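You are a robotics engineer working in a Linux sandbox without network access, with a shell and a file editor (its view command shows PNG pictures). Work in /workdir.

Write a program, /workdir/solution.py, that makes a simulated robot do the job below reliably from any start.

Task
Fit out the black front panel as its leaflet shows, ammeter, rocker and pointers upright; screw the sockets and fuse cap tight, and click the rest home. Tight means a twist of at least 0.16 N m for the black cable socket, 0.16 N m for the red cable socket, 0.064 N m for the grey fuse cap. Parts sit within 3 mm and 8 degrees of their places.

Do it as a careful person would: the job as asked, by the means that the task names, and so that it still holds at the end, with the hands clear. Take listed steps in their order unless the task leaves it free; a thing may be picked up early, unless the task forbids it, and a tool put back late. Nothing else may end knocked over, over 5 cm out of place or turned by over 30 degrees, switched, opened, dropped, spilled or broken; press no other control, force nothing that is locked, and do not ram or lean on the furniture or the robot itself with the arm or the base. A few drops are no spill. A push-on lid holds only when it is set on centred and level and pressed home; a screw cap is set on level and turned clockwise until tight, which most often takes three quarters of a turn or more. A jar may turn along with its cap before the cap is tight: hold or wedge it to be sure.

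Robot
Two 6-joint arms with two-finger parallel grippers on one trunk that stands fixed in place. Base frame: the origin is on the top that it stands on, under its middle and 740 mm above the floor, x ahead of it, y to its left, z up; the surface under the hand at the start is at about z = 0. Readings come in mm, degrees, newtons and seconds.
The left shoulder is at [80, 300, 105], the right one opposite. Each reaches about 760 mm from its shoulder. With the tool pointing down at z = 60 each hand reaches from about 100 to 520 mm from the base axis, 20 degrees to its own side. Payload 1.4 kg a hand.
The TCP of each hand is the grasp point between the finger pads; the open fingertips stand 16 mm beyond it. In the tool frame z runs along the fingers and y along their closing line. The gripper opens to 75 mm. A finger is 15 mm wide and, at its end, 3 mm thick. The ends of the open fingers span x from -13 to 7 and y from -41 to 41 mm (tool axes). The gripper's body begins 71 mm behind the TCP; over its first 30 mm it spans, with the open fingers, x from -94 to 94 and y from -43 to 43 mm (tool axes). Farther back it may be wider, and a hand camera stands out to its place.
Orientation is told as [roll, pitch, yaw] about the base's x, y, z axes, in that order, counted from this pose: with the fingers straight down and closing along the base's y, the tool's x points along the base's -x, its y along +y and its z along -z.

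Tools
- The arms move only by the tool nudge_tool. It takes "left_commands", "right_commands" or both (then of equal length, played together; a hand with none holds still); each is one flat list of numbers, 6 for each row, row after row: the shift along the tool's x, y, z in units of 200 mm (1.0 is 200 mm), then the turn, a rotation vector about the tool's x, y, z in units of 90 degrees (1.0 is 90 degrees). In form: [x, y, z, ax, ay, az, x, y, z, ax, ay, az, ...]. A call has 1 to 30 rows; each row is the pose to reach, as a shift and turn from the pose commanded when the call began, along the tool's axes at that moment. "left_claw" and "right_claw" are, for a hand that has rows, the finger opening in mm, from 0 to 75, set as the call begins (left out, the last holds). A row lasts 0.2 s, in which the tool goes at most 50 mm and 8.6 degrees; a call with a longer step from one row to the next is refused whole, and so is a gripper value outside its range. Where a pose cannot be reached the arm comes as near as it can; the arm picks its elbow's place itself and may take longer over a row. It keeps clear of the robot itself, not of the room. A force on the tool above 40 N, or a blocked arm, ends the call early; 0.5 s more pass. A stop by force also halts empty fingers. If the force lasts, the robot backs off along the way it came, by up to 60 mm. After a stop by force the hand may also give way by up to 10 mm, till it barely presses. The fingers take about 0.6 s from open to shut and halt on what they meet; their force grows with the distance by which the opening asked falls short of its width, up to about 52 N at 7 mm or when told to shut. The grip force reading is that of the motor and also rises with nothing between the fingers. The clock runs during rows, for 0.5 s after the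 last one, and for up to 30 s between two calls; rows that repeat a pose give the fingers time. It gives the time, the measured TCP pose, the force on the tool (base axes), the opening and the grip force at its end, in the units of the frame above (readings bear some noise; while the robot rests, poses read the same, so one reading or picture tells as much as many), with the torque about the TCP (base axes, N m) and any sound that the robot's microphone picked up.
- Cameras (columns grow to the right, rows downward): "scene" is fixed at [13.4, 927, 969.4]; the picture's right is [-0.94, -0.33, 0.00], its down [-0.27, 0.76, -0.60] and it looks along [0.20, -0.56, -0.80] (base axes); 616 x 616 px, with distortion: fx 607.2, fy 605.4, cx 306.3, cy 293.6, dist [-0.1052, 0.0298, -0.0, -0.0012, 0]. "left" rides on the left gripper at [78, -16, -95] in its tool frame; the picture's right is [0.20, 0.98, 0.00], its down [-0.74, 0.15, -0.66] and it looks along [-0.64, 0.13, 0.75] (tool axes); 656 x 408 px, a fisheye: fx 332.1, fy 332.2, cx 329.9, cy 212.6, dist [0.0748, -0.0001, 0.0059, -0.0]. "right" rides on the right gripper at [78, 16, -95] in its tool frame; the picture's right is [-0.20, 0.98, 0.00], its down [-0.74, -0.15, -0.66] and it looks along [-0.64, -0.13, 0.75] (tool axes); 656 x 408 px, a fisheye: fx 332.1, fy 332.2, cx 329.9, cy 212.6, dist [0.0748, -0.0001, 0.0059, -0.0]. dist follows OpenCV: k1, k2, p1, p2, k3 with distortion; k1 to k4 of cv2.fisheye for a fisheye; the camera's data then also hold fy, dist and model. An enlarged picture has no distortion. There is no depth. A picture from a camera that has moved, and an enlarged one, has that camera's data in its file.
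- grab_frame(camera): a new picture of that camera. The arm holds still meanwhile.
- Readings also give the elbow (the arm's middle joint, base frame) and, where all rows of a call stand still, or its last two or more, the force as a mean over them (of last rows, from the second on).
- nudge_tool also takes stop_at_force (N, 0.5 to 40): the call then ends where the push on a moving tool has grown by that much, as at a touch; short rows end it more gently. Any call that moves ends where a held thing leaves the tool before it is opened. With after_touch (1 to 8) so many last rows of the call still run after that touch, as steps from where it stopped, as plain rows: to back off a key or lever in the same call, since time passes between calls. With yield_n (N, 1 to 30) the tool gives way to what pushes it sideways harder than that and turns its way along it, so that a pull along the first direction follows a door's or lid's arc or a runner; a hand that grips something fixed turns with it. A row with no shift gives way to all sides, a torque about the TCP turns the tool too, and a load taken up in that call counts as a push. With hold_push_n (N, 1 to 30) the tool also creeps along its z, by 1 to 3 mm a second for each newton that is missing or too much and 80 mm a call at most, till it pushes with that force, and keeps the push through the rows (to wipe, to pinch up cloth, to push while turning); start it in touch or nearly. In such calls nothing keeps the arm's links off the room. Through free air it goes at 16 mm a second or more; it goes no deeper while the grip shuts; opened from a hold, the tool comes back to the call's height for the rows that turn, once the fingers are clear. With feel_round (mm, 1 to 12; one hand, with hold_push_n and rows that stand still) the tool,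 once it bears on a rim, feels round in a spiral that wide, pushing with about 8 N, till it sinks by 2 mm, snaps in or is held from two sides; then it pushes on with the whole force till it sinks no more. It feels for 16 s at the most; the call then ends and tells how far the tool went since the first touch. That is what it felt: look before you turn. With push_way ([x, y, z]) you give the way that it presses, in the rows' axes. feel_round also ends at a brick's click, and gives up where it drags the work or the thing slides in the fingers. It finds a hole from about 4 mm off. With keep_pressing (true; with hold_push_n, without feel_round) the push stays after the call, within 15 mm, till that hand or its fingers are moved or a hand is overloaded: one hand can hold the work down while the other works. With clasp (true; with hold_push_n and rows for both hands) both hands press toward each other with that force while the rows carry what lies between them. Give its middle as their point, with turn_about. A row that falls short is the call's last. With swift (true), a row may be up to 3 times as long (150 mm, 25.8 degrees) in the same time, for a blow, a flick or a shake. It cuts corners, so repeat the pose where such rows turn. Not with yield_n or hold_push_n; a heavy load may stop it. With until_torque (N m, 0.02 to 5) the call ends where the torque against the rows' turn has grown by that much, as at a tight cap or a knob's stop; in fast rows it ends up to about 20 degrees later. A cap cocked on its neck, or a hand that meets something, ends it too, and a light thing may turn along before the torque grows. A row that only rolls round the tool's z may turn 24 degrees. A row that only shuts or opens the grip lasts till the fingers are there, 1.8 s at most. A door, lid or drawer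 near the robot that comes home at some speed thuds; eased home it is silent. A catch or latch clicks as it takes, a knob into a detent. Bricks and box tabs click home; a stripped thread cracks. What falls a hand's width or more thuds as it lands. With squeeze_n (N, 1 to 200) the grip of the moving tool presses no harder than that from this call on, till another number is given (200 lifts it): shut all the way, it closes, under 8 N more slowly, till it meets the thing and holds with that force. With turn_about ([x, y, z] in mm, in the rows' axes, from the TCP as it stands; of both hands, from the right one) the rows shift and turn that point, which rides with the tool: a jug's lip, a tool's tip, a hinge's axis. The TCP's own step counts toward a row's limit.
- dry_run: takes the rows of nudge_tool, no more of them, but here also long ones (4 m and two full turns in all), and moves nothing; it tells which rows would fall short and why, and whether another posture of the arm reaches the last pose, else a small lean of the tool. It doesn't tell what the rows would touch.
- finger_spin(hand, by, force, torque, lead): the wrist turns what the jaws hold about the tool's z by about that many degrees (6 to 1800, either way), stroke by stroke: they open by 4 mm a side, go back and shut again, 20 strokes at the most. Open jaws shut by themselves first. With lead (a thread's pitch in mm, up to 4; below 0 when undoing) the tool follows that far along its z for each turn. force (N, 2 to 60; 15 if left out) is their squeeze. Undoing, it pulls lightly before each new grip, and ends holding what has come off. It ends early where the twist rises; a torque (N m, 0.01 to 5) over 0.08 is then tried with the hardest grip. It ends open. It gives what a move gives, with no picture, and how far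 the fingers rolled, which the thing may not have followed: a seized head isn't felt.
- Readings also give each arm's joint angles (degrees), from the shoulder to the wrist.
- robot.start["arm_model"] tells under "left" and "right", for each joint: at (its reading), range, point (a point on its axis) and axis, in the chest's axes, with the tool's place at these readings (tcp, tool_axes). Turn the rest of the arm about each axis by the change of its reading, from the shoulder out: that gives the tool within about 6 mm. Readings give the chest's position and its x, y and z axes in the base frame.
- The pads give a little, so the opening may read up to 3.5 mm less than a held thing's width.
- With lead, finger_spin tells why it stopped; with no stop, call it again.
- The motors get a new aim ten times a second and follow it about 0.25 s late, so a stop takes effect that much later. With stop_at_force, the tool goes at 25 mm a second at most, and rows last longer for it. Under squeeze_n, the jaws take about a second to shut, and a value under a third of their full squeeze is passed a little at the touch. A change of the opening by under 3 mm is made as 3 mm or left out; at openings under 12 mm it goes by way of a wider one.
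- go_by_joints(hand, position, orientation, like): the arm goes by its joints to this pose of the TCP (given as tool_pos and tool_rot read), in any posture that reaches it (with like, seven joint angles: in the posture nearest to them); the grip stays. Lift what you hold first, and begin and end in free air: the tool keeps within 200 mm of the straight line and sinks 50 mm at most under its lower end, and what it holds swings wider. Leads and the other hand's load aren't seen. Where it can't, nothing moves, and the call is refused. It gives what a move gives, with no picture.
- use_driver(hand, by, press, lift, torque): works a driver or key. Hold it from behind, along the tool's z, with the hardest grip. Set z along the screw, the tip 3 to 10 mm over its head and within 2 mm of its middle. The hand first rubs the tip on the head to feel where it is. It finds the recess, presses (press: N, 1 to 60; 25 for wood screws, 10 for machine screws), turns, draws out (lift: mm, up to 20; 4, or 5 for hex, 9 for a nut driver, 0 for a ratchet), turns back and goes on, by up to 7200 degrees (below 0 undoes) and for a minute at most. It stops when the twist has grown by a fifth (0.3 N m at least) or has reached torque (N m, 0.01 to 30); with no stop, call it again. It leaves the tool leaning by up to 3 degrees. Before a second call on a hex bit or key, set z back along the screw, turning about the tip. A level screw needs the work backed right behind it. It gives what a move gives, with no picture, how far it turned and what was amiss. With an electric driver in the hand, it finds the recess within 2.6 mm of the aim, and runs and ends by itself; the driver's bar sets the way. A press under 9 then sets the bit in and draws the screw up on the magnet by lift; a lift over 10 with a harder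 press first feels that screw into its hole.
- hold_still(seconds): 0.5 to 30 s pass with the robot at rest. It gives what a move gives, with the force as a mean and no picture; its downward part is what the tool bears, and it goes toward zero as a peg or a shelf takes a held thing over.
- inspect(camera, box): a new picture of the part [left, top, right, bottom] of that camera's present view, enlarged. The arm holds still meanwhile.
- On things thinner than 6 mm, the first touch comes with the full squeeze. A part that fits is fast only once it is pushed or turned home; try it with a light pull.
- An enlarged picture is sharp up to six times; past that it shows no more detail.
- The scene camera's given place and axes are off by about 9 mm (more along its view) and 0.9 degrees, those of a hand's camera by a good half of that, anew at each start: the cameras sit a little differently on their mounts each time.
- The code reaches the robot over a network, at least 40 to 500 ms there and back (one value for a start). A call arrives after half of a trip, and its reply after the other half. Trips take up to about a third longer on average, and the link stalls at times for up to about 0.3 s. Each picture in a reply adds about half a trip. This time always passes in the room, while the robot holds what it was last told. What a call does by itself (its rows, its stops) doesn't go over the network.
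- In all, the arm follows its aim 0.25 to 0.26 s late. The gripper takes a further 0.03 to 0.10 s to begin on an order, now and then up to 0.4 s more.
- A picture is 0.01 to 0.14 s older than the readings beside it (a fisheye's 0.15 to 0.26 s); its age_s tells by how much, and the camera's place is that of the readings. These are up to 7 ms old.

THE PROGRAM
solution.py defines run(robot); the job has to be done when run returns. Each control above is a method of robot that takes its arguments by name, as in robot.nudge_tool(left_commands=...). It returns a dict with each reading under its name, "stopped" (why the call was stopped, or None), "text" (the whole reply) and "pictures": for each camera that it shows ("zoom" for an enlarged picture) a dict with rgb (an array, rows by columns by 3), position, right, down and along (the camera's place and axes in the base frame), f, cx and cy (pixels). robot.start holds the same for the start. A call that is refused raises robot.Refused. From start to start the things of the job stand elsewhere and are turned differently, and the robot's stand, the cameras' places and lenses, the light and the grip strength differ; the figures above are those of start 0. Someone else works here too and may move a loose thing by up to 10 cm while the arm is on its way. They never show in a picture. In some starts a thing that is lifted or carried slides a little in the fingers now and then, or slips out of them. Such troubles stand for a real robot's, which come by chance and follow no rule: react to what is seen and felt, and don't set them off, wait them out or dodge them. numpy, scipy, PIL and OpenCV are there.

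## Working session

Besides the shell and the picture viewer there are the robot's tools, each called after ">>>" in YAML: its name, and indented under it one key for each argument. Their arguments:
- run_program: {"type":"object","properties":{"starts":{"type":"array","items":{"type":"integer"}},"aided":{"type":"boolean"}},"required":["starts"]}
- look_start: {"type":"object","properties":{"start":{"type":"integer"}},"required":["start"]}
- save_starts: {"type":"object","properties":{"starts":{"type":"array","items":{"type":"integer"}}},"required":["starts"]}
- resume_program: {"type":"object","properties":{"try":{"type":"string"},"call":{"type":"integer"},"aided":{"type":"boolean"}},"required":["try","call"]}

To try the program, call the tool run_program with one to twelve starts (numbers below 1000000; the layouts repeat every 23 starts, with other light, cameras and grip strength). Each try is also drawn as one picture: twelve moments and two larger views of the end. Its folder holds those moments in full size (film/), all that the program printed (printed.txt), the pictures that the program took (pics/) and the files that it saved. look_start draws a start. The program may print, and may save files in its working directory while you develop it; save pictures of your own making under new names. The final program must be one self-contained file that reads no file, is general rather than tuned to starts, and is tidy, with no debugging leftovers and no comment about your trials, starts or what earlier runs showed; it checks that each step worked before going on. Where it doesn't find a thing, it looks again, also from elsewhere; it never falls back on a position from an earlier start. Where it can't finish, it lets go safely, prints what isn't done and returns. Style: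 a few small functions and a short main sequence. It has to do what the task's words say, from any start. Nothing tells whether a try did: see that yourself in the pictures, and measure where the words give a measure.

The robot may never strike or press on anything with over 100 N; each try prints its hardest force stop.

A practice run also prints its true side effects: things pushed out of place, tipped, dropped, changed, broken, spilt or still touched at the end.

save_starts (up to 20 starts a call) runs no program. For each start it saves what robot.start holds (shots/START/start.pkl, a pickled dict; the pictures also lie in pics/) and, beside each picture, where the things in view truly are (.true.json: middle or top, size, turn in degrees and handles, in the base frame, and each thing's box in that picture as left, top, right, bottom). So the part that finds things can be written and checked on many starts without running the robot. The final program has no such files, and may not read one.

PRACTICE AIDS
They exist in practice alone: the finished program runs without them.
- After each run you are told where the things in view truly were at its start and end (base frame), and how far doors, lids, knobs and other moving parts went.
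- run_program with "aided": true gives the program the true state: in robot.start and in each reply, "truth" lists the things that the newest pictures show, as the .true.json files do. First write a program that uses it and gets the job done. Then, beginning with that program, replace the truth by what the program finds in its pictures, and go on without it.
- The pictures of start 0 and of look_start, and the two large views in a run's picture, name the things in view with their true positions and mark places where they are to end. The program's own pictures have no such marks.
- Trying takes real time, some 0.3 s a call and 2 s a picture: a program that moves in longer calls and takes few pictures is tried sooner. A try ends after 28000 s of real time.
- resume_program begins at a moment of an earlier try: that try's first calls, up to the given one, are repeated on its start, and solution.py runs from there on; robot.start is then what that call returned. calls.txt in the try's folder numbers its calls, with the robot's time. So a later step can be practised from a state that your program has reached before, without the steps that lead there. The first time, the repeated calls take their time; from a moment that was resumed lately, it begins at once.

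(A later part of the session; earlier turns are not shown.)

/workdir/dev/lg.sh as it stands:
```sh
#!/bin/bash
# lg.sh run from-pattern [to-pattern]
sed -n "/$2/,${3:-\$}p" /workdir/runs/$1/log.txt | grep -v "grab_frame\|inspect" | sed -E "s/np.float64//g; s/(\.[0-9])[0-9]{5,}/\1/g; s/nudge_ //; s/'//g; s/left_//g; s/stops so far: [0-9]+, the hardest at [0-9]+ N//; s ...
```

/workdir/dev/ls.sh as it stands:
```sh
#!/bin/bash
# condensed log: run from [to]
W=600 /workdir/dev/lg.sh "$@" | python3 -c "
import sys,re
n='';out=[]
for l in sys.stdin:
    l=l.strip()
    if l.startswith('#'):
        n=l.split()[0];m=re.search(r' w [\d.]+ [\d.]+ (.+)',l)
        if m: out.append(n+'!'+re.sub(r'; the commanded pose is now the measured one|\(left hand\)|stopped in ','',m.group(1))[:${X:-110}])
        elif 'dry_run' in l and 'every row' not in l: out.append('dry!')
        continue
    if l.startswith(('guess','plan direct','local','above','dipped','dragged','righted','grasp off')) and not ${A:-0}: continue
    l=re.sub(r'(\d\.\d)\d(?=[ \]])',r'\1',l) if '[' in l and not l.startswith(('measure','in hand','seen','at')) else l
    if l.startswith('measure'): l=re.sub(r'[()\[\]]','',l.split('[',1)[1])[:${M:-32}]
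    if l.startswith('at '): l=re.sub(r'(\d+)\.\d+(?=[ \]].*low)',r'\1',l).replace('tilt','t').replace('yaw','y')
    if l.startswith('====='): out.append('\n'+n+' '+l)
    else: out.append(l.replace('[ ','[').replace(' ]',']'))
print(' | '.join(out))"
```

>>> run_program:
  starts: [240,254,252,253,263,275,277,258,260,261,262,264]
  aided: true

```text
start 240: the program ran to its end; ended at 1091 s after 589 calls; force stops 0; side effects: none; picture: runs/035_start240/film.png
truly, at the start (base frame, mm): panel fuse middle [235.0, 288.0, 19.0], turned 71.0 degrees; ammeter middle [437.0, 456.0, 18.0], turned 142.0 degrees; mains rocker middle [465.0, 89.0, 12.0], turned 31.0 degrees; green lamp lens middle [588.0, 80.0, 8.0], turned -167.0 degrees; yellow lamp lens middle [373.0, 173.0, 8.0], turned -27.0 degrees; black cable socket middle [357.0, 490.0, 17.0], turned -139.0 degrees; red cable socket middle [91.0, 86.0, 17.0], turned -171.0 degrees; grey fuse cap middle [146.0, 440.0, 10.0], turned 58.0 degrees; red pointer knob middle [159.0, 510.0, 11.0], turned 25.0 degrees; clear roller guard middle [265.0, -265.0, 6.0], turned -90.0 degrees; red guard knob middle [270.0, -385.0, 9.0], turned 180.0 degrees; panel leaflet middle [619.0, 348.0, 133.0], turned -89.0 degrees; yellow roller knob middle [390.0, -105.0, 9.0], turned 180.0 degrees; drive leaflet middle [629.0, -275.0, 133.0], turned -90.0 degrees; red scrap tray middle [350.0, -490.0, 15.0], turned -90.0 degrees; worn drive roller middle [460.0, -105.0, 6.0], turned -90.0 degrees
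truly, at the end (base frame, mm): ammeter middle [443.0, 345.0, 46.0], turned -90.0 degrees; mains rocker middle [377.0, 238.0, 49.0], turned -91.0 degrees; green lamp lens middle [447.0, 278.0, 53.0], turned 54.0 degrees; yellow lamp lens middle [447.0, 236.0, 53.0], turned 87.0 degrees; black cable socket middle [300.0, 360.0, 51.0], turned -82.0 degrees; red cable socket middle [300.0, 240.0, 51.0], turned 167.0 degrees; grey fuse cap middle [300.0, 300.0, 68.0], turned 89.0 degrees; red pointer knob middle [373.0, 354.0, 63.0], turned -90.0 degrees; blue pointer knob middle [373.0, 296.0, 63.0], turned -93.0 degrees; clear roller guard middle [265.0, -265.0, 6.0], turned -90.0 degrees; red guard knob middle [270.0, -385.0, 9.0], turned 180.0 degrees; yellow roller knob middle [390.0, -105.0, 9.0], turned 180.0 degrees; drive leaflet middle [629.0, -275.0, 133.0], turned -90.0 degrees; red scrap tray middle [350.0, -490.0, 15.0], turned -90.0 degrees; worn drive roller middle [460.0, -105.0, 6.0], turned -90.0 degrees; new drive roller middle [300.0, -105.0, 6.0], turned -65.0 degrees

start 254: the program ran to its end; ended at 1191 s after 791 calls; force stops 1, the hardest at 40 N; side effects: none; picture: runs/035_start254/film.png
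truly, at the start (base frame, mm): panel fuse middle [132.0, 107.0, 19.0], turned -100.0 degrees; ammeter middle [375.0, 546.0, 18.0], turned 172.0 degrees; mains rocker middle [397.0, 155.0, 12.0], turned 123.0 degrees; green lamp lens middle [128.0, 370.0, 8.0], turned 124.0 degrees; yellow lamp lens middle [240.0, 89.0, 8.0], turned -149.0 degrees; black cable socket middle [129.0, 505.0, 17.0], turned 13.0 degrees; grey fuse cap middle [102.0, 656.0, 10.0], turned 63.0 degrees; red pointer knob middle [346.0, 629.0, 11.0], turned -118.0 degrees; blue pointer knob middle [156.0, 150.0, 11.0], turned -80.0 degrees; red scrap tray middle [250.0, -390.0, 15.0], turned -90.0 degrees; red guard knob middle [170.0, -285.0, 9.0], turned 180.0 degrees; clear roller guard middle [165.0, -165.0, 6.0], turned -90.0 degrees; panel leaflet middle [525.0, 500.0, 133.0], turned -90.0 degrees; drive leaflet middle [529.0, -175.0, 133.0], turned -90.0 degrees; yellow roller knob middle [290.0, -5.0, 9.0], turned 180.0 degrees; worn drive roller middle [360.0, -5.0, 6.0], turned -90.0 degrees
truly, at the end (base frame, mm): ammeter middle [343.0, 445.0, 46.0], turned -90.0 degrees; mains rocker middle [277.0, 338.0, 49.0], turned -90.0 degrees; green lamp lens middle [347.0, 378.0, 53.0], turned -105.0 degrees; yellow lamp lens middle [347.0, 336.0, 53.0], turned 96.0 degrees; black cable socket middle [200.0, 460.0, 51.0], turned -19.0 degrees; red cable socket middle [200.0, 340.0, 51.0], turned -154.0 degrees; grey fuse cap middle [200.0, 400.0, 68.0], turned -66.0 degrees; red pointer knob middle [273.0, 454.0, 63.0], turned -90.0 degrees; blue pointer knob middle [273.0, 396.0, 63.0], turned -90.0 degrees; red scrap tray middle [250.0, -390.0, 15.0], turned -90.0 degrees; red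 guard knob middle [170.0, -285.0, 9.0], turned 180.0 degrees; clear roller guard middle [165.0, -165.0, 6.0], turned -90.0 degrees; drive leaflet middle [529.0, -175.0, 133.0], turned -90.0 degrees; panel leaflet middle [525.0, 500.0, 133.0], turned -90.0 degrees; yellow roller knob middle [290.0, -5.0, 9.0], turned 180.0 degrees; worn drive roller middle [360.0, -5.0, 6.0], turned -90.0 degrees
Setback with the red socket: stopped in row 3 (left hand): the force on the tool passed its limit at 40 N (the readings are from after the stop); the commanded pose is now the measured one

start 252: the program ran to its end; ended at 1236 s after 619 calls; force stops 0; side effects: none; picture: runs/035_start252/film.png
truly, at the start (base frame, mm): panel fuse middle [480.0, 323.0, 19.0], turned 17.0 degrees; ammeter middle [441.0, 604.0, 18.0], turned -152.0 degrees; mains rocker middle [526.0, 123.0, 12.0], turned -13.0 degrees; green lamp lens middle [397.0, 186.0, 8.0], turned 65.0 degrees; yellow lamp lens middle [228.0, 467.0, 8.0], turned 126.0 degrees; black cable socket middle [364.0, 662.0, 17.0], turned 73.0 degrees; red cable socket middle [432.0, 311.0, 17.0], turned 23.0 degrees; grey fuse cap middle [389.0, 718.0, 10.0], turned -154.0 degrees; red pointer knob middle [167.0, 549.0, 11.0], turned 5.0 degrees; blue pointer knob middle [162.0, 408.0, 11.0], turned -5.0 degrees; red scrap tray middle [350.0, -340.0, 15.0], turned -90.0 degrees; red guard knob middle [270.0, -235.0, 9.0], turned 180.0 degrees; clear roller guard middle [265.0, -115.0, 6.0], turned -90.0 degrees; drive leaflet middle [629.0, -125.0, 133.0], turned -90.0 degrees; yellow roller knob middle [390.0, 45.0, 9.0], turned 180.0 degrees; worn drive roller middle [460.0, 45.0,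 6.0], turned -90.0 degrees
truly, at the end (base frame, mm): ammeter middle [443.0, 495.0, 46.0], turned -90.0 degrees; mains rocker middle [377.0, 388.0, 49.0], turned -90.0 degrees; green lamp lens middle [447.0, 428.0, 53.0], turned 74.0 degrees; yellow lamp lens middle [447.0, 386.0, 53.0], turned -107.0 degrees; black cable socket middle [300.0, 510.0, 51.0], turned 62.0 degrees; red cable socket middle [300.0, 390.0, 51.0], turned 54.0 degrees; grey fuse cap middle [300.0, 450.0, 68.0], turned -165.0 degrees; red pointer knob middle [373.0, 504.0, 63.0], turned -90.0 degrees; blue pointer knob middle [373.0, 446.0, 63.0], turned -90.0 degrees; red scrap tray middle [350.0, -340.0, 15.0], turned -90.0 degrees; red guard knob middle [270.0, -235.0, 9.0], turned 180.0 degrees; clear roller guard middle [265.0, -115.0, 6.0], turned -90.0 degrees; drive leaflet middle [629.0, -125.0, 133.0], turned -90.0 degrees; new drive roller middle [300.0, 45.0, 6.0], turned -65.0 degrees; yellow roller knob middle [390.0, 45.0, 9.0], turned 180.0 degrees; worn drive roller middle [460.0, 45.0, 6.0], turned -90.0 degrees
Setback with the fuse cap: the hand is held up

start 253: the program ran to its end; ended at 1094 s after 633 calls; force stops 0; side effects: none; picture: runs/035_start253/film.png
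truly, at the start (base frame, mm): panel fuse middle [250.0, 160.0, 19.0], turned 104.0 degrees; ammeter middle [388.0, 633.0, 18.0], turned -103.0 degrees; mains rocker middle [363.0, 223.0, 17.0], turned -92.0 degrees; green lamp lens middle [132.0, 339.0, 8.0], turned 52.0 degrees; yellow lamp lens middle [454.0, 132.0, 8.0], turned 40.0 degrees; black cable socket middle [409.0, 738.0, 17.0], turned -79.0 degrees; red cable socket middle [100.0, 463.0, 17.0], turned 90.0 degrees; grey fuse cap middle [166.0, 605.0, 10.0], turned -132.0 degrees; red pointer knob middle [278.0, 700.0, 11.0], turned -130.0 degrees; blue pointer knob middle [426.0, 283.0, 11.0], turned -34.0 degrees; red scrap tray middle [300.0, -340.0, 15.0], turned -90.0 degrees; red guard knob middle [220.0, -235.0, 9.0], turned 180.0 degrees; panel leaflet middle [568.0, 458.0, 133.0], turned -93.0 degrees; drive leaflet middle [579.0, -125.0, 133.0], turned -90.0 degrees; worn drive roller middle [410.0, 45.0, 6.0], turned -90.0 degrees; yellow roller knob middle [340.0, 45.0, 9.0], turned 180.0 degrees
truly, at the end (base frame, mm): ammeter middle [393.0, 495.0, 46.0], turned -89.0 degrees; mains rocker middle [327.0, 388.0, 49.0], turned -90.0 degrees; green lamp lens middle [397.0, 428.0, 53.0], turned -36.0 degrees; yellow lamp lens middle [397.0, 386.0, 53.0], turned -1.0 degrees; black cable socket middle [250.0, 510.0, 51.0], turned -84.0 degrees; red cable socket middle [250.0, 390.0, 51.0], turned 28.0 degrees; grey fuse cap middle [250.0, 450.0, 68.0], turned -72.0 degrees; red pointer knob middle [323.0, 504.0, 63.0], turned -90.0 degrees; blue pointer knob middle [323.0, 446.0, 63.0], turned -92.0 degrees; red scrap tray middle [300.0, -340.0, 15.0], turned -90.0 degrees; red guard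 knob middle [220.0, -235.0, 9.0], turned 180.0 degrees; drive leaflet middle [579.0, -125.0, 133.0], turned -90.0 degrees; clear roller guard middle [215.0, -115.0, 6.0], turned -90.0 degrees; yellow roller knob middle [340.0, 45.0, 9.0], turned 180.0 degrees; new drive roller middle [250.0, 45.0, 6.0], turned -65.0 degrees; panel leaflet middle [568.0, 458.0, 133.0], turned -93.0 degrees
Setback with the yellow lens: it did not go in
Setback with the yellow lens: it did not go in
Setback with the yellow lens: it did not go in

start 263: the program ran to its end; ended at 1051 s after 597 calls; force stops 0; side effects: none; picture: runs/035_start263/film.png
truly, at the start (base frame, mm): panel fuse middle [235.0, 288.0, 19.0], turned 71.0 degrees; ammeter middle [437.0, 456.0, 18.0], turned 142.0 degrees; mains rocker middle [465.0, 89.0, 12.0], turned 31.0 degrees; green lamp lens middle [588.0, 80.0, 8.0], turned -167.0 degrees; yellow lamp lens middle [373.0, 173.0, 8.0], turned -27.0 degrees; black cable socket middle [357.0, 490.0, 17.0], turned -139.0 degrees; red cable socket middle [91.0, 86.0, 17.0], turned -171.0 degrees; grey fuse cap middle [146.0, 440.0, 10.0], turned 58.0 degrees; red pointer knob middle [159.0, 510.0, 11.0], turned 25.0 degrees; blue pointer knob middle [214.0, 173.0, 11.0], turned 96.0 degrees; clear roller guard middle [265.0, -265.0, 6.0], turned -90.0 degrees; red guard knob middle [270.0, -385.0, 9.0], turned 180.0 degrees; panel leaflet middle [619.0, 348.0, 133.0], turned -89.0 degrees; yellow roller knob middle [390.0, -105.0, 9.0], turned 180.0 degrees; drive leaflet middle [629.0, -275.0, 133.0], turned -90.0 degrees; red scrap tray middle [350.0, -490.0, 15.0], turned -90.0 degrees
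truly, at the end (base frame, mm): ammeter middle [443.0, 345.0, 46.0], turned -90.0 degrees; mains rocker middle [377.0, 238.0, 49.0], turned -91.0 degrees; green lamp lens middle [447.0, 278.0, 53.0], turned 54.0 degrees; yellow lamp lens middle [447.0, 236.0, 53.0], turned -156.0 degrees; black cable socket middle [300.0, 360.0, 51.0], turned -84.0 degrees; red cable socket middle [300.0, 240.0, 51.0], turned 180.0 degrees; grey fuse cap middle [300.0, 300.0, 68.0], turned -108.0 degrees; red pointer knob middle [373.0, 354.0, 63.0], turned -90.0 degrees; blue pointer knob middle [373.0, 296.0, 63.0], turned -89.0 degrees; clear roller guard middle [265.0, -265.0, 6.0], turned -90.0 degrees; red guard knob middle [270.0, -385.0, 9.0], turned 180.0 degrees; yellow roller knob middle [390.0, -105.0, 9.0], turned 180.0 degrees; drive leaflet middle [629.0, -275.0, 133.0], turned -90.0 degrees; red scrap tray middle [350.0, -490.0, 15.0], turned -90.0 degrees; worn drive roller middle [460.0, -105.0, 6.0], turned -90.0 degrees; new drive roller middle [300.0, -105.0, 6.0], turned -65.0 degrees

start 275: the program ran to its end; ended at 1309 s after 590 calls; force stops 0; side effects: none; picture: runs/035_start275/film.png
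truly, at the start (base frame, mm): panel fuse middle [480.0, 323.0, 19.0], turned 17.0 degrees; ammeter middle [441.0, 604.0, 18.0], turned -152.0 degrees; mains rocker middle [526.0, 123.0, 12.0], turned -13.0 degrees; green lamp lens middle [397.0, 186.0, 8.0], turned 65.0 degrees; yellow lamp lens middle [228.0, 467.0, 8.0], turned 126.0 degrees; black cable socket middle [364.0, 662.0, 17.0], turned 73.0 degrees; red cable socket middle [432.0, 311.0, 17.0], turned 23.0 degrees; grey fuse cap middle [389.0, 718.0, 10.0], turned -154.0 degrees; red pointer knob middle [167.0, 549.0, 11.0], turned 5.0 degrees; blue pointer knob middle [162.0, 408.0, 11.0], turned -5.0 degrees; red scrap tray middle [350.0, -340.0, 15.0], turned -90.0 degrees; red guard knob middle [270.0, -235.0, 9.0], turned 180.0 degrees; clear roller guard middle [265.0, -115.0, 6.0], turned -90.0 degrees; drive leaflet middle [629.0, -125.0, 133.0], turned -90.0 degrees; yellow roller knob middle [390.0, 45.0, 9.0], turned 180.0 degrees; worn drive roller middle [460.0, 45.0, 6.0], turned -90.0 degrees
truly, at the end (base frame, mm): ammeter middle [443.0, 495.0, 46.0], turned -90.0 degrees; mains rocker middle [377.0, 388.0, 49.0], turned -91.0 degrees; green lamp lens middle [447.0, 428.0, 53.0], turned -69.0 degrees; yellow lamp lens middle [447.0, 386.0, 53.0], turned -104.0 degrees; black cable socket middle [300.0, 510.0, 51.0], turned -139.0 degrees; red cable socket middle [300.0, 390.0, 51.0], turned -158.0 degrees; grey fuse cap middle [300.0, 450.0, 68.0], turned -164.0 degrees; red pointer knob middle [373.0, 504.0, 63.0], turned -91.0 degrees; blue pointer knob middle [373.0, 446.0, 63.0], turned -89.0 degrees; red scrap tray middle [350.0, -340.0, 15.0], turned -90.0 degrees; red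 guard knob middle [270.0, -235.0, 9.0], turned 180.0 degrees; clear roller guard middle [265.0, -115.0, 6.0], turned -90.0 degrees; drive leaflet middle [629.0, -125.0, 133.0], turned -90.0 degrees; new drive roller middle [300.0, 45.0, 6.0], turned -65.0 degrees; yellow roller knob middle [390.0, 45.0, 9.0], turned 180.0 degrees; worn drive roller middle [460.0, 45.0, 6.0], turned -90.0 degrees
Setback with the ammeter: stopped in row 4 (left hand): the held thing left the tool; the commanded pose is now the measured one
Setback with the fuse cap: it is not where it was

start 277: the program ran to its end; ended at 1260 s after 759 calls; force stops 0; side effects: none; picture: runs/035_start277/film.png
truly, at the start (base frame, mm): panel fuse middle [132.0, 107.0, 19.0], turned -100.0 degrees; ammeter middle [375.0, 546.0, 18.0], turned 172.0 degrees; mains rocker middle [397.0, 155.0, 12.0], turned 123.0 degrees; green lamp lens middle [128.0, 370.0, 8.0], turned 124.0 degrees; yellow lamp lens middle [240.0, 89.0, 8.0], turned -149.0 degrees; black cable socket middle [129.0, 505.0, 17.0], turned 13.0 degrees; grey fuse cap middle [102.0, 656.0, 10.0], turned 63.0 degrees; red pointer knob middle [346.0, 629.0, 11.0], turned -118.0 degrees; blue pointer knob middle [156.0, 150.0, 11.0], turned -80.0 degrees; drive leaflet middle [529.0, -175.0, 133.0], turned -90.0 degrees; red scrap tray middle [250.0, -390.0, 15.0], turned -90.0 degrees; panel leaflet middle [525.0, 500.0, 133.0], turned -90.0 degrees; red guard knob middle [170.0, -285.0, 9.0], turned 180.0 degrees; clear roller guard middle [165.0, -165.0, 6.0], turned -90.0 degrees; worn drive roller middle [360.0, -5.0, 6.0], turned -90.0 degrees; yellow roller knob middle [290.0, -5.0, 9.0], turned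 180.0 degrees
truly, at the end (base frame, mm): ammeter middle [343.0, 445.0, 46.0], turned -91.0 degrees; mains rocker middle [277.0, 338.0, 49.0], turned -91.0 degrees; green lamp lens middle [347.0, 378.0, 53.0], turned 180.0 degrees; yellow lamp lens middle [347.0, 336.0, 53.0], turned 57.0 degrees; black cable socket middle [200.0, 460.0, 51.0], turned -48.0 degrees; red cable socket middle [200.0, 340.0, 51.0], turned -100.0 degrees; grey fuse cap middle [200.0, 400.0, 68.0], turned -124.0 degrees; red pointer knob middle [273.0, 454.0, 63.0], turned -91.0 degrees; blue pointer knob middle [273.0, 396.0, 63.0], turned -91.0 degrees; drive leaflet middle [529.0, -175.0, 133.0], turned -90.0 degrees; red scrap tray middle [250.0, -390.0, 15.0], turned -90.0 degrees; red guard knob middle [170.0, -285.0, 9.0], turned 180.0 degrees; clear roller guard middle [165.0, -165.0, 6.0], turned -90.0 degrees; panel leaflet middle [525.0, 500.0, 133.0], turned -90.0 degrees; worn drive roller middle [360.0, -5.0, 6.0], turned -90.0 degrees; new drive roller middle [200.0, -5.0, 6.0], turned -65.0 degrees
Setback with the yellow lens: it is not where it was

start 258: the program ran to its end; ended at 1403 s after 686 calls; force stops 0; side effects: none; picture: runs/035_start258/film.png
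truly, at the start (base frame, mm): ammeter middle [411.0, 520.0, 18.0], turned -119.0 degrees; mains rocker middle [412.0, 22.0, 12.0], turned 61.0 degrees; green lamp lens middle [384.0, 215.0, 8.0], turned -121.0 degrees; yellow lamp lens middle [256.0, 199.0, 8.0], turned 88.0 degrees; black cable socket middle [150.0, 494.0, 17.0], turned 100.0 degrees; red cable socket middle [215.0, 257.0, 17.0], turned -114.0 degrees; grey fuse cap middle [269.0, 556.0, 10.0], turned 68.0 degrees; red pointer knob middle [218.0, 344.0, 11.0], turned -173.0 degrees; blue pointer knob middle [416.0, 114.0, 11.0], turned 34.0 degrees; red guard knob middle [270.0, -335.0, 9.0], turned 180.0 degrees; red scrap tray middle [350.0, -440.0, 15.0], turned -90.0 degrees; clear roller guard middle [265.0, -215.0, 6.0], turned -90.0 degrees; panel leaflet middle [620.0, 352.0, 133.0], turned -90.0 degrees; drive leaflet middle [629.0, -225.0, 133.0], turned -90.0 degrees; yellow roller knob middle [390.0, -55.0, 9.0], turned 180.0 degrees; worn drive roller middle [460.0, -55.0, 6.0], turned -90.0 degrees
truly, at the end (base frame, mm): ammeter middle [443.0, 395.0, 46.0], turned -90.0 degrees; mains rocker middle [377.0, 288.0, 49.0], turned -91.0 degrees; green lamp lens middle [447.0, 328.0, 53.0], turned -45.0 degrees; yellow lamp lens middle [447.0, 286.0, 53.0], turned 66.0 degrees; black cable socket middle [300.0, 410.0, 51.0], turned -23.0 degrees; red cable socket middle [300.0, 290.0, 51.0], turned 169.0 degrees; grey fuse cap middle [300.0, 350.0, 68.0], turned 87.0 degrees; red pointer knob middle [373.0, 404.0, 63.0], turned -89.0 degrees; blue pointer knob middle [373.0, 346.0, 63.0], turned -89.0 degrees; red guard knob middle [270.0, -335.0, 9.0], turned 180.0 degrees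; red scrap tray middle [350.0, -440.0, 15.0], turned -90.0 degrees; clear roller guard middle [265.0, -215.0, 6.0], turned -90.0 degrees; drive leaflet middle [629.0, -225.0, 133.0], turned -90.0 degrees; yellow roller knob middle [390.0, -55.0, 9.0], turned 180.0 degrees; worn drive roller middle [460.0, -55.0, 6.0], turned -90.0 degrees; new drive roller middle [300.0, -55.0, 6.0], turned -65.0 degrees
Setback with the red knob: it did not go in
Setback with the red knob: it did not go in
Setback with the red knob: it did not go in

start 260: the program ran to its end; ended at 1238 s after 617 calls; force stops 0; side effects: none; picture: runs/035_start260/film.png
truly, at the start (base frame, mm): panel fuse middle [226.0, 513.0, 19.0], turned 150.0 degrees; ammeter middle [433.0, 569.0, 18.0], turned -131.0 degrees; mains rocker middle [463.0, 222.0, 12.0], turned 102.0 degrees; green lamp lens middle [183.0, 288.0, 8.0], turned -118.0 degrees; yellow lamp lens middle [291.0, 137.0, 8.0], turned -170.0 degrees; black cable socket middle [270.0, 563.0, 17.0], turned -55.0 degrees; red cable socket middle [246.0, 263.0, 17.0], turned 176.0 degrees; grey fuse cap middle [351.0, 529.0, 10.0], turned -12.0 degrees; red pointer knob middle [315.0, 636.0, 11.0], turned -130.0 degrees; blue pointer knob middle [349.0, 164.0, 11.0], turned -49.0 degrees; red scrap tray middle [350.0, -390.0, 15.0], turned -90.0 degrees; red guard knob middle [270.0, -285.0, 9.0], turned 180.0 degrees; clear roller guard middle [265.0, -165.0, 6.0], turned -90.0 degrees; drive leaflet middle [629.0, -175.0, 133.0], turned -90.0 degrees; yellow roller knob middle [390.0, -5.0, 9.0], turned 180.0 degrees; worn drive roller middle [460.0, -5.0, 6.0], turned -90.0 degrees
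truly, at the end (base frame, mm): ammeter middle [443.0, 445.0, 46.0], turned -90.0 degrees; mains rocker middle [377.0, 338.0, 49.0], turned -90.0 degrees; green lamp lens middle [447.0, 378.0, 53.0], turned 98.0 degrees; yellow lamp lens middle [447.0, 336.0, 53.0], turned 54.0 degrees; black cable socket middle [300.0, 460.0, 51.0], turned 63.0 degrees; red cable socket middle [300.0, 340.0, 51.0], turned -159.0 degrees; grey fuse cap middle [300.0, 400.0, 68.0], turned 9.0 degrees; red pointer knob middle [373.0, 454.0, 63.0], turned -90.0 degrees; blue pointer knob middle [373.0, 396.0, 63.0], turned -89.0 degrees; red scrap tray middle [350.0, -390.0, 15.0], turned -90.0 degrees; red guard knob middle [270.0, -285.0, 9.0], turned 180.0 degrees; clear roller guard middle [265.0, -165.0, 6.0], turned -90.0 degrees; drive leaflet middle [629.0, -175.0, 133.0], turned -90.0 degrees; yellow roller knob middle [390.0, -5.0, 9.0], turned 180.0 degrees; worn drive roller middle [460.0, -5.0, 6.0], turned -90.0 degrees; panel leaflet middle [613.0, 382.0, 133.0], turned -91.0 degrees
Setback with the red socket: it is not where it was

start 261: the program ran to its end; ended at 1423 s after 653 calls; force stops 0; side effects: none; picture: runs/035_start261/film.png
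truly, at the start (base frame, mm): panel fuse middle [458.0, 63.0, 19.0], turned 156.0 degrees; ammeter middle [315.0, 441.0, 18.0], turned -176.0 degrees; mains rocker middle [380.0, -15.0, 12.0], turned -166.0 degrees; green lamp lens middle [178.0, 100.0, 8.0], turned 131.0 degrees; yellow lamp lens middle [367.0, 167.0, 8.0], turned 161.0 degrees; black cable socket middle [217.0, 256.0, 17.0], turned 36.0 degrees; red cable socket middle [595.0, 26.0, 17.0], turned -66.0 degrees; grey fuse cap middle [213.0, 394.0, 10.0], turned -83.0 degrees; red pointer knob middle [213.0, 481.0, 11.0], turned 169.0 degrees; blue pointer knob middle [503.0, 13.0, 11.0], turned -162.0 degrees; clear roller guard middle [265.0, -265.0, 6.0], turned -90.0 degrees; red guard knob middle [270.0, -385.0, 9.0], turned 180.0 degrees; yellow roller knob middle [390.0, -105.0, 9.0], turned 180.0 degrees; drive leaflet middle [629.0, -275.0, 133.0], turned -90.0 degrees; red scrap tray middle [350.0, -490.0, 15.0], turned -90.0 degrees; worn drive roller middle [460.0, -105.0, 6.0], turned -90.0 degrees
truly, at the end (base frame, mm): ammeter middle [443.0, 345.0, 46.0], turned -90.0 degrees; mains rocker middle [377.0, 238.0, 49.0], turned -91.0 degrees; green lamp lens middle [447.0, 278.0, 53.0], turned -120.0 degrees; yellow lamp lens middle [447.0, 236.0, 53.0], turned 69.0 degrees; black cable socket middle [300.0, 360.0, 51.0], turned -179.0 degrees; red cable socket middle [300.0, 240.0, 51.0], turned -166.0 degrees; grey fuse cap middle [300.0, 300.0, 68.0], turned -23.0 degrees; red pointer knob middle [373.0, 354.0, 63.0], turned -90.0 degrees; blue pointer knob middle [373.0, 296.0, 63.0], turned -90.0 degrees; clear roller guard middle [265.0, -265.0, 6.0], turned -90.0 degrees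; red guard knob middle [270.0, -385.0, 9.0], turned 180.0 degrees; yellow roller knob middle [390.0, -105.0, 9.0], turned 180.0 degrees; drive leaflet middle [629.0, -275.0, 133.0], turned -90.0 degrees; red scrap tray middle [350.0, -490.0, 15.0], turned -90.0 degrees; worn drive roller middle [460.0, -105.0, 6.0], turned -90.0 degrees; new drive roller middle [300.0, -105.0, 6.0], turned -65.0 degrees
Setback with the yellow lens: the hand is held up

start 262: the program ran to its end; ended at 1442 s after 601 calls; force stops 0; side effects: none; picture: runs/035_start262/film.png
truly, at the start (base frame, mm): panel fuse middle [256.0, 136.0, 19.0], turned -143.0 degrees; ammeter middle [375.0, 604.0, 18.0], turned 145.0 degrees; mains rocker middle [489.0, 187.0, 12.0], turned 78.0 degrees; green lamp lens middle [378.0, 154.0, 8.0], turned 94.0 degrees; yellow lamp lens middle [330.0, 174.0, 8.0], turned 59.0 degrees; black cable socket middle [229.0, 659.0, 17.0], turned -80.0 degrees; red cable socket middle [418.0, 232.0, 17.0], turned -118.0 degrees; grey fuse cap middle [110.0, 664.0, 10.0], turned 85.0 degrees; red pointer knob middle [120.0, 447.0, 11.0], turned -129.0 degrees; blue pointer knob middle [327.0, 319.0, 11.0], turned 88.0 degrees; red scrap tray middle [300.0, -340.0, 15.0], turned -90.0 degrees; red guard knob middle [220.0, -235.0, 9.0], turned 180.0 degrees; panel leaflet middle [579.0, 465.0, 133.0], turned -90.0 degrees; drive leaflet middle [579.0, -125.0, 133.0], turned -90.0 degrees; worn drive roller middle [410.0, 45.0, 6.0], turned -90.0 degrees; yellow roller knob middle [340.0, 45.0, 9.0], turned 180.0 degrees
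truly, at the end (base frame, mm): ammeter middle [393.0, 495.0, 46.0], turned -90.0 degrees; mains rocker middle [327.0, 388.0, 49.0], turned -90.0 degrees; green lamp lens middle [397.0, 428.0, 53.0], turned -62.0 degrees; yellow lamp lens middle [397.0, 386.0, 53.0], turned -12.0 degrees; black cable socket middle [250.0, 510.0, 51.0], turned 82.0 degrees; red cable socket middle [250.0, 390.0, 51.0], turned -63.0 degrees; grey fuse cap middle [250.0, 450.0, 68.0], turned 71.0 degrees; red pointer knob middle [323.0, 504.0, 63.0], turned -91.0 degrees; blue pointer knob middle [323.0, 446.0, 63.0], turned -89.0 degrees; red scrap tray middle [300.0, -340.0, 15.0], turned -90.0 degrees; red guard knob middle [220.0, -235.0, 9.0], turned 180.0 degrees; drive leaflet middle [579.0, -125.0, 133.0], turned -90.0 degrees; clear roller guard middle [215.0, -115.0, 6.0], turned -90.0 degrees; yellow roller knob middle [340.0, 45.0, 9.0], turned 180.0 degrees; new drive roller middle [250.0, 45.0, 6.0], turned -65.0 degrees; panel leaflet middle [579.0, 465.0, 133.0], turned -90.0 degrees
Setback with the rocker: it is not where it was

start 264: the program ran to its end; ended at 1117 s after 576 calls; force stops 0; side effects: none; picture: runs/035_start264/film.png
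truly, at the start (base frame, mm): panel fuse middle [460.0, 171.0, 19.0], turned -82.0 degrees; ammeter middle [406.0, 647.0, 18.0], turned -41.0 degrees; mains rocker middle [521.0, 185.0, 17.0], turned -88.0 degrees; green lamp lens middle [336.0, 251.0, 8.0], turned 156.0 degrees; yellow lamp lens middle [385.0, 322.0, 8.0], turned -18.0 degrees; black cable socket middle [147.0, 468.0, 17.0], turned -29.0 degrees; red cable socket middle [256.0, 271.0, 17.0], turned 0.0 degrees; grey fuse cap middle [498.0, 662.0, 10.0], turned -161.0 degrees; red pointer knob middle [225.0, 361.0, 11.0], turned 110.0 degrees; blue pointer knob middle [486.0, 229.0, 11.0], turned -79.0 degrees; red scrap tray middle [350.0, -340.0, 15.0], turned -90.0 degrees; red guard knob middle [270.0, -235.0, 9.0], turned 180.0 degrees; clear roller guard middle [265.0, -115.0, 6.0], turned -90.0 degrees; yellow roller knob middle [390.0, 45.0, 9.0], turned 180.0 degrees; panel leaflet middle [629.0, 465.0, 133.0], turned -90.0 degrees; worn drive roller middle [460.0, 45.0, 6.0], turned -90.0 degrees
truly, at the end (base frame, mm): ammeter middle [443.0, 495.0, 46.0], turned -91.0 degrees; mains rocker middle [377.0, 388.0, 49.0], turned -90.0 degrees; green lamp lens middle [447.0, 428.0, 53.0], turned -100.0 degrees; yellow lamp lens middle [447.0, 386.0, 53.0], turned -163.0 degrees; black cable socket middle [300.0, 510.0, 51.0], turned 8.0 degrees; red cable socket middle [300.0, 390.0, 51.0], turned 27.0 degrees; grey fuse cap middle [300.0, 450.0, 68.0], turned -45.0 degrees; red pointer knob middle [373.0, 504.0, 63.0], turned -90.0 degrees; blue pointer knob middle [373.0, 446.0, 63.0], turned -92.0 degrees; red scrap tray middle [350.0, -340.0, 15.0], turned -90.0 degrees; red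 guard knob middle [270.0, -235.0, 9.0], turned 180.0 degrees; clear roller guard middle [265.0, -115.0, 6.0], turned -90.0 degrees; drive leaflet middle [629.0, -125.0, 133.0], turned -90.0 degrees; new drive roller middle [300.0, 45.0, 6.0], turned -65.0 degrees; yellow roller knob middle [390.0, 45.0, 9.0], turned 180.0 degrees; worn drive roller middle [460.0, 45.0, 6.0], turned -90.0 degrees
```

```bash
cd /workdir; grep -B14 -A3 "MISHAP stopped" runs/035_start254/log.txt | cut -c9-260 | sed 's/nudge_ //; s/left hand out of reach, approached as far as the arm can//'; awk '/===== red socket/,/===== fuse$/' runs/035_start254/log.txt | grep -E "stroke|snug|MISHAP|arc|seen" | cut -c9-80;  awk '/===== red socket/,/===== fuse$/' runs/035_start277/log.txt | grep -E "stroke|MISHAP|arc|seen" | cut -c9-80
```

```text
#391 inspect
measure red socket [('red socket', 0.47), ('red socket', 0.19), ('red socket', 0.17)]
  at [-128.32 -175.62  -33.55] low -0.03 tilt 1.0 yaw -5.9 0.45
#392 3 {'left_claw': 47.4} t 628.2 [137.4, 211.1, 113.5] F [-0.4, -0.9, 0.7] Tz 0.04 w 46.9 0.1 
#393 dry_run every row is in reach
plan 4.2 3.14 lean 0.0 tilt 0.95 pad [-0. -0. 24.] open 47.4 direct
#394 12 {'left_claw': np.float64(47.4)} t 631.2 [142.9, 215.9, 85.9] F [0.5, -0.6, 0.2] Tz -0.02 w 46.9 0.0 
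#395 inspect
shows 1.0
confirm [-0.18 -0.06  0.12] [-0.03 -0.26 -0.19] 0.45 0.42
#396 3  t 632.6 [142.7, 215.4, 63.1] F [1.3, -2.7, 1.0] Tz -0.03 w 46.9 0.0 
#397 6  t 634.4 [143.7, 215.2, 39.7] F [0.7, -0.4, 1.2] Tz 0.0 w 46.9 0.0 
grasp off [-0.52  0.4   0.65  0.15 -0.36  0.05]
#398 3 {'left_claw': 0.0, 'squeeze_n': 40} t 635.6 [142.8, 215.9, 39.6] F [0.6, -0.7, 0.8] Tz -0.02 w 32.2 31.2 stops so far: 1, the hardest at 40 N / stopped in row 3 (left hand): the force on the tool passed its limit at 40 N (the readings are
MISHAP stopped in row 3 (left hand): the force on the tool passed its limit at 40 N (the readings are from after the stop); the commanded pose is now the measured one
#399 4  t 637.0 [142.3, 216.8, 62.4] F [-0.7, 0.6, -1.3] Tz 0.01 w 32.2 30.7 stops so far: 1, the hardest at 40 N
#400 3 {'left_claw': 75.0} t 638.4 [142.2, 216.9, 63.2] F [-1.2, 0.1, -1.2] Tz -0.02 w 74.8 0.1 stops so far: 1, the hardest at 40 N
#401 dry_run every row is in reach
MISHAP stopped in row 3 (left hand): the force on the tool passed its li
arc 29
stroke 18 0.07 [ -0.16   0.61   1.69   0.04  -0.28 -19.83]
stroke 18 0.07 [ -0.58   0.68   0.62   0.23  -0.41 -17.04]
stroke 18 0.06 [ -0.15   0.36   1.74   0.11   0.24 -16.04]
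stroke 18 0.1 [  0.11   0.68   1.34   0.12   0.24 -15.94]
stroke 18 0.06 [  0.12   0.65   0.6    0.48  -0.28 -17.34]
stroke 12 0.55 [-1.26  0.41  1.29 -0.14 -0.62 -4.3 ]
arc 29
stroke 18 0.05 [  1.22  -0.03   1.6   -0.23   0.02 -20.41]
stroke 18 0.07 [  0.84   0.06   1.87   0.22   0.12 -17.91]
stroke 27 0.09 [ 0.95 -0.67  1.43  0.31 -0.01 -0.96]
stroke 18 0.08 [  0.89   0.22   1.36   0.14  -0.19 -20.71]
stroke 15 0.28 [ 0.42  0.    1.23  0.03 -0.29 -2.4 ]
stroke 3 0.34 [-0.16 -0.91  0.33  0.08 -0.   -1.91]
```

```bash
cd /workdir; A=1 dev/ls.sh 035_start258 "===== red knob" "/===== blue/" | sed 's/stirred [0-9]* \[\([^ ]* [^ ]* [^ ]*\)[^]]*\]/s[\1]/g' | cut -c1-4200; A=1 dev/ls.sh 035_start253 "===== yellow lens" "/===== black/" | sed 's/stirred [0-9]* \[\([^ ]* [^ ]* [^ ]*\)[^]]*\]/s[\1]/g' | cut -c1-4200
```

```text
 ===== red knob | red knob 0.53 red knob 0.34 red  | at [-157 -5 -38] low 0.78 t 1.0 y -83.63 0.54 | plan 5.2 4.2 lean 15.0 tilt 15.1 pad [-0. -0. 11.] open 44.5 direct | shows 1.0 | confirm [0.2 -0.6 0.2] [0.3 -0.4 1.2] 0.5 0.54 | grasp off [-0.9 0.7 0.4 0.0 -0.2 -0.1] | in hand [-0.55 -0.16 0.91 0.14 0.07 -1.47] 0.52 lean 14.91 pad [1.05 1.14 9.87] | in hand [-0.45 -1.12 0.03 -4.44 1.9 -1.87] 0.55 lean 19.73 pad [1.11 1.53 10.03] | local [0.0 1.6 0.0] [0.1 0.0 0.1] 0.83 | dipped 0 [0.5 0.4 2.5 0.2 -9.6 0.1] | wiggled 0 [6.6 -0.9 2.3 -0.1 -0.6 -0.5] | sunk 0 [6.0 -0.7 2.3 -0.0 -1.2 -0.4] | eased 0 [3.2 -0.3 2.3 -0.1 -0.6 -0.1] | s[2.2 0.7 2.3] | s[2.2 0.6 2.3] | s[1.9 -0.4 2.2] | s[2.3 -0.3 2.3] | s[1.4 0.9 2.4] | s[1.6 0.1 2.4] | s[1.2 0.7 2.3] | s[2.3 -0.4 2.1] | s[1.8 1.0 2.3] | s[1.9 -0.9 2.4] | sunk 0 [1.9 -1.6 2.1 -0.2 -0.7 -0.6] | eased 0 [1.3 -0.5 2.3 -0.3 -0.3 -0.3] | MISHAP it did not go in | in hand [-0.17 -0.24 0.39 0.4 0.01 -0.04] 0.56 lean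 19.37 pad [1.27 1.84 9.63] | local [0.1 0.4 0.2] [0.1 0.0 -0.0] 0.79 | dipped 120 [1.8 -0.1 2.4 7.8 4.1 0.2] | wiggled 120 [0.4 1.4 2.4 -0.4 -0.4 0.0] | sunk 0 [1.0 0.4 2.3 -0.0 -0.1 0.2] | eased 0 [1.1 0.6 2.3 0.0 -0.1 0.3] | s[0.8 0.8 2.6] | s[1.1 0.2 2.5] | s[1.1 0.9 2.6] | s[1.6 -0.1 2.6] | s[1.1 1.1 2.3] | s[1.6 0.4 2.5] | s[1.8 1.7 2.3] | s[2.5 0.1 2.7] | s[1.8 1.5 2.4] | s[2.4 0.0 2.6] | sunk 0 [2.4 0.3 2.3 -0.1 -0.4 0.0] | eased 0 [2.2 1.1 2.5 -0.0 -0.3 0.3] | MISHAP it did not go in | in hand [-0.01 -0.16 0.08 -0.12 -0.03 -0.25] 0.57 lean 19.47 pad [1.28 1.99 9.55] | local [0.5 0.5 0.0] [0.1 0.0 -0.0] 0.8 | dipped 270 [0.1 1.5 2.5 -8.9 -0.4 -0.0] | wiggled 270 [0.9 -1.5 2.2 0.1 -0.4 -0.4] | sunk 0 [-0.0 0.6 2.5 -0.2 -0.2 -0.6] | eased 0 [0.2 0.6 2.7 -0.4 0.0 -0.3] | s[0.0 0.9 2.6] | s[0.2 0.0 2.4] | s[-0.0 0.2 2.8] | s[-0.0 -0.2 2.7] | s[-0.5 1.4 2.6] | s[-0.2 -0.1 2.5] | s[-0.5 1.0 2.8] | s[-0.1 -0.0 2.4] | s[-0.6 1.5 2.6] | s[-0.2 0.0 2.6] | sunk 0 [-0.3 -0.0 2.6 -0.4 -0.2 -0.7] | eased 0 [-0.4 0.2 2.7 -0.4 -0.1 -0.3] | MISHAP it did not go in | in hand [0.02 0. -0.07 -0.23 0.03 -0.06] 0.57 lean 19.69 pad [1.26 1.95 9.63] | local [0.3 0.6 0.0] [0.1 0.0 -0.0] 0.77 | dipped 60 [-0.8 -1.8 1.5 8.1 -5.2 0.1] | wiggled 60 [-1.5 0.0 -7.0 -0.6 0.6 0.0] | sunk 0 [-1.2 -1.2 -9.7 -0.1 -0.1 0.2] | eased 0 [-1.1 -0.8 -9.3 0.0 -0.2 0.1] | touch [0.0 -0.9 0.1 0.1 0.1 -0.1] | #648!heard: snap | pressed 20 [-0.5 -0.0 2.3 -0.4 0.0 -0.4] | DONE red knob 3 | seen [0.1 -0.54 1.35 0.2 -0.5 1.27] 0.52 | 
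#651 ===== blue knob

 ===== yellow lens | yellow lens 0.47 yellow lens 0.1 | at [132 -319 -42] low -0.28 t -0.08 y -139.1 0.59 | plan 9.5 7.0 lean 90.0 tilt -4.6 pad [-0. 0. 23.5] open 29.7 direct | shows 1.0 | confirm [-2.0 1.9 -0.6] [1.4 0.7 0.1] 0.5 0.58 | grasp off [-1. -0.7 0.3 0.3 0.1 0.1] | in hand [-2.36 -0.68 -0.06 -0.92 1.11 0.07] 0.68 lean 91.11 pad [2.27 0.29 24.61] | half [15.1 1.9 51.0] -0.5 12.8 | folded [3.5 3.5 49.3] 4.1 | in hand [3.25 0.69 1.6 0.73 0.07 -17.97] 0.68 lean -0.04 pad [-0.88 -0.41 23.01] | in hand [1.71 0.89 -3.44 -1.23 2.87 18.02] 0.5 lean 2.97 pad [-4.25 -0.78 26.26] | local [0.7 0.9 0.0] [0.0 -0.4 0.1] 0.89 | dipped 240 [-2.5 -1.6 -2.3 -10.2 6.3 -0.1] | wiggled 240 [3.4 6.6 -6.3 1.6 -1.2 -0.1] | sunk 0 [2.8 5.2 -6.7 1.0 -0.7 -0.2] | eased 0 [1.1 3.9 -5.9 0.6 -0.3 -0.4] | MISHAP it did not go in | in hand [-0.45 0.09 0.65 0.36 -0.2 0.02] 0.48 lean 2.77 pad [-3.71 -0.71 25.63] | local [1.3 -0.4 0.1] [0.1 -0.2 -0.1] 0.84 | dipped 120 [-1.4 2.1 -1.5 11.0 5.9 0.0] | wiggled 120 [2.7 -10.5 -5.8 -2.8 -0.7 -0.2] | sunk 0 [1.8 -9.7 -6.3 -1.3 -0.6 -0.0] | eased 0 [1.9 -5.1 -5.1 -0.5 -0.3 -0.1] | MISHAP it did not go in | in hand [0.03 -0.17 0.07 -0.34 -0.16 0.] 0.52 lean 2.61 pad [-3.67 -0.69 25.57] | local [1.3 0.3 0.1] [0.0 -0.5 0.0] 0.83 | dipped 330 [1.4 0.4 -3.0 -5.9 -10.5 0.0] | wiggled 330 [-2.4 1.8 -5.9 0.7 1. -0.0] | sunk 0 [-1.8 1.3 -6.3 0.5 0.4 -0.7] | eased 0 [-1.7 -0.4 -5.5 0.0 0.4 -0.6] | MISHAP it did not go in | down off [0.2 -0.3 3.5 -0.0 0.2 0.0] at [179.3 153.6 15.0] 1.0 | yellow lens 0.52 fuse 0.12 yello | at [-148 -298 -35] low -0.1 t 1.0 y 8.48 0.53 | plan 3.6 2.4 lean 0.0 tilt 0.1 pad [0. -0. 23.5] open 27.8 direct | shows 1.0 | confirm [-1.1 -1.2 -0.0] [-0.5 0.1 1.3] 0.5 0.56 | grasp off [-0.3 -0.6 1.2 -0.3 -0.0 0.0] | in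 hand [0.55 0.68 0.55 -0.2 -0.26 -0.01] 0.66 lean 0.04 pad [-0.68 -0.99 21.74] | in hand [0.03 0.2 0.19 0.14 0.08 0.03] 0.67 lean 0.08 pad [-0.73 -1.13 21.55] | local [0.6 0.9 0.1] [-0.1 -0.1 0.1] 0.63 | dipped 60 [1.3 2.4 -1.5 10.6 -5.9 -0.1] | wiggled 60 [-1.3 -2.5 -10.5 -1.6 0.7 0.0] | sunk 0 [-0.8 -0.5 -12.5 -0.0 0.6 -0.3] | eased 0 [-0.0 -0.1 -12.0 0.0 0.5 -0.2] | touch [0.1 -1.5 -0.8 0.4 -0.0 -0.0] | #238!heard: snap | pressed 20 [-2.1 -0.0 2.3 -0.4 -0.5 -0.3] | DONE yellow lens 3 | 
#240 ===== black socket
```

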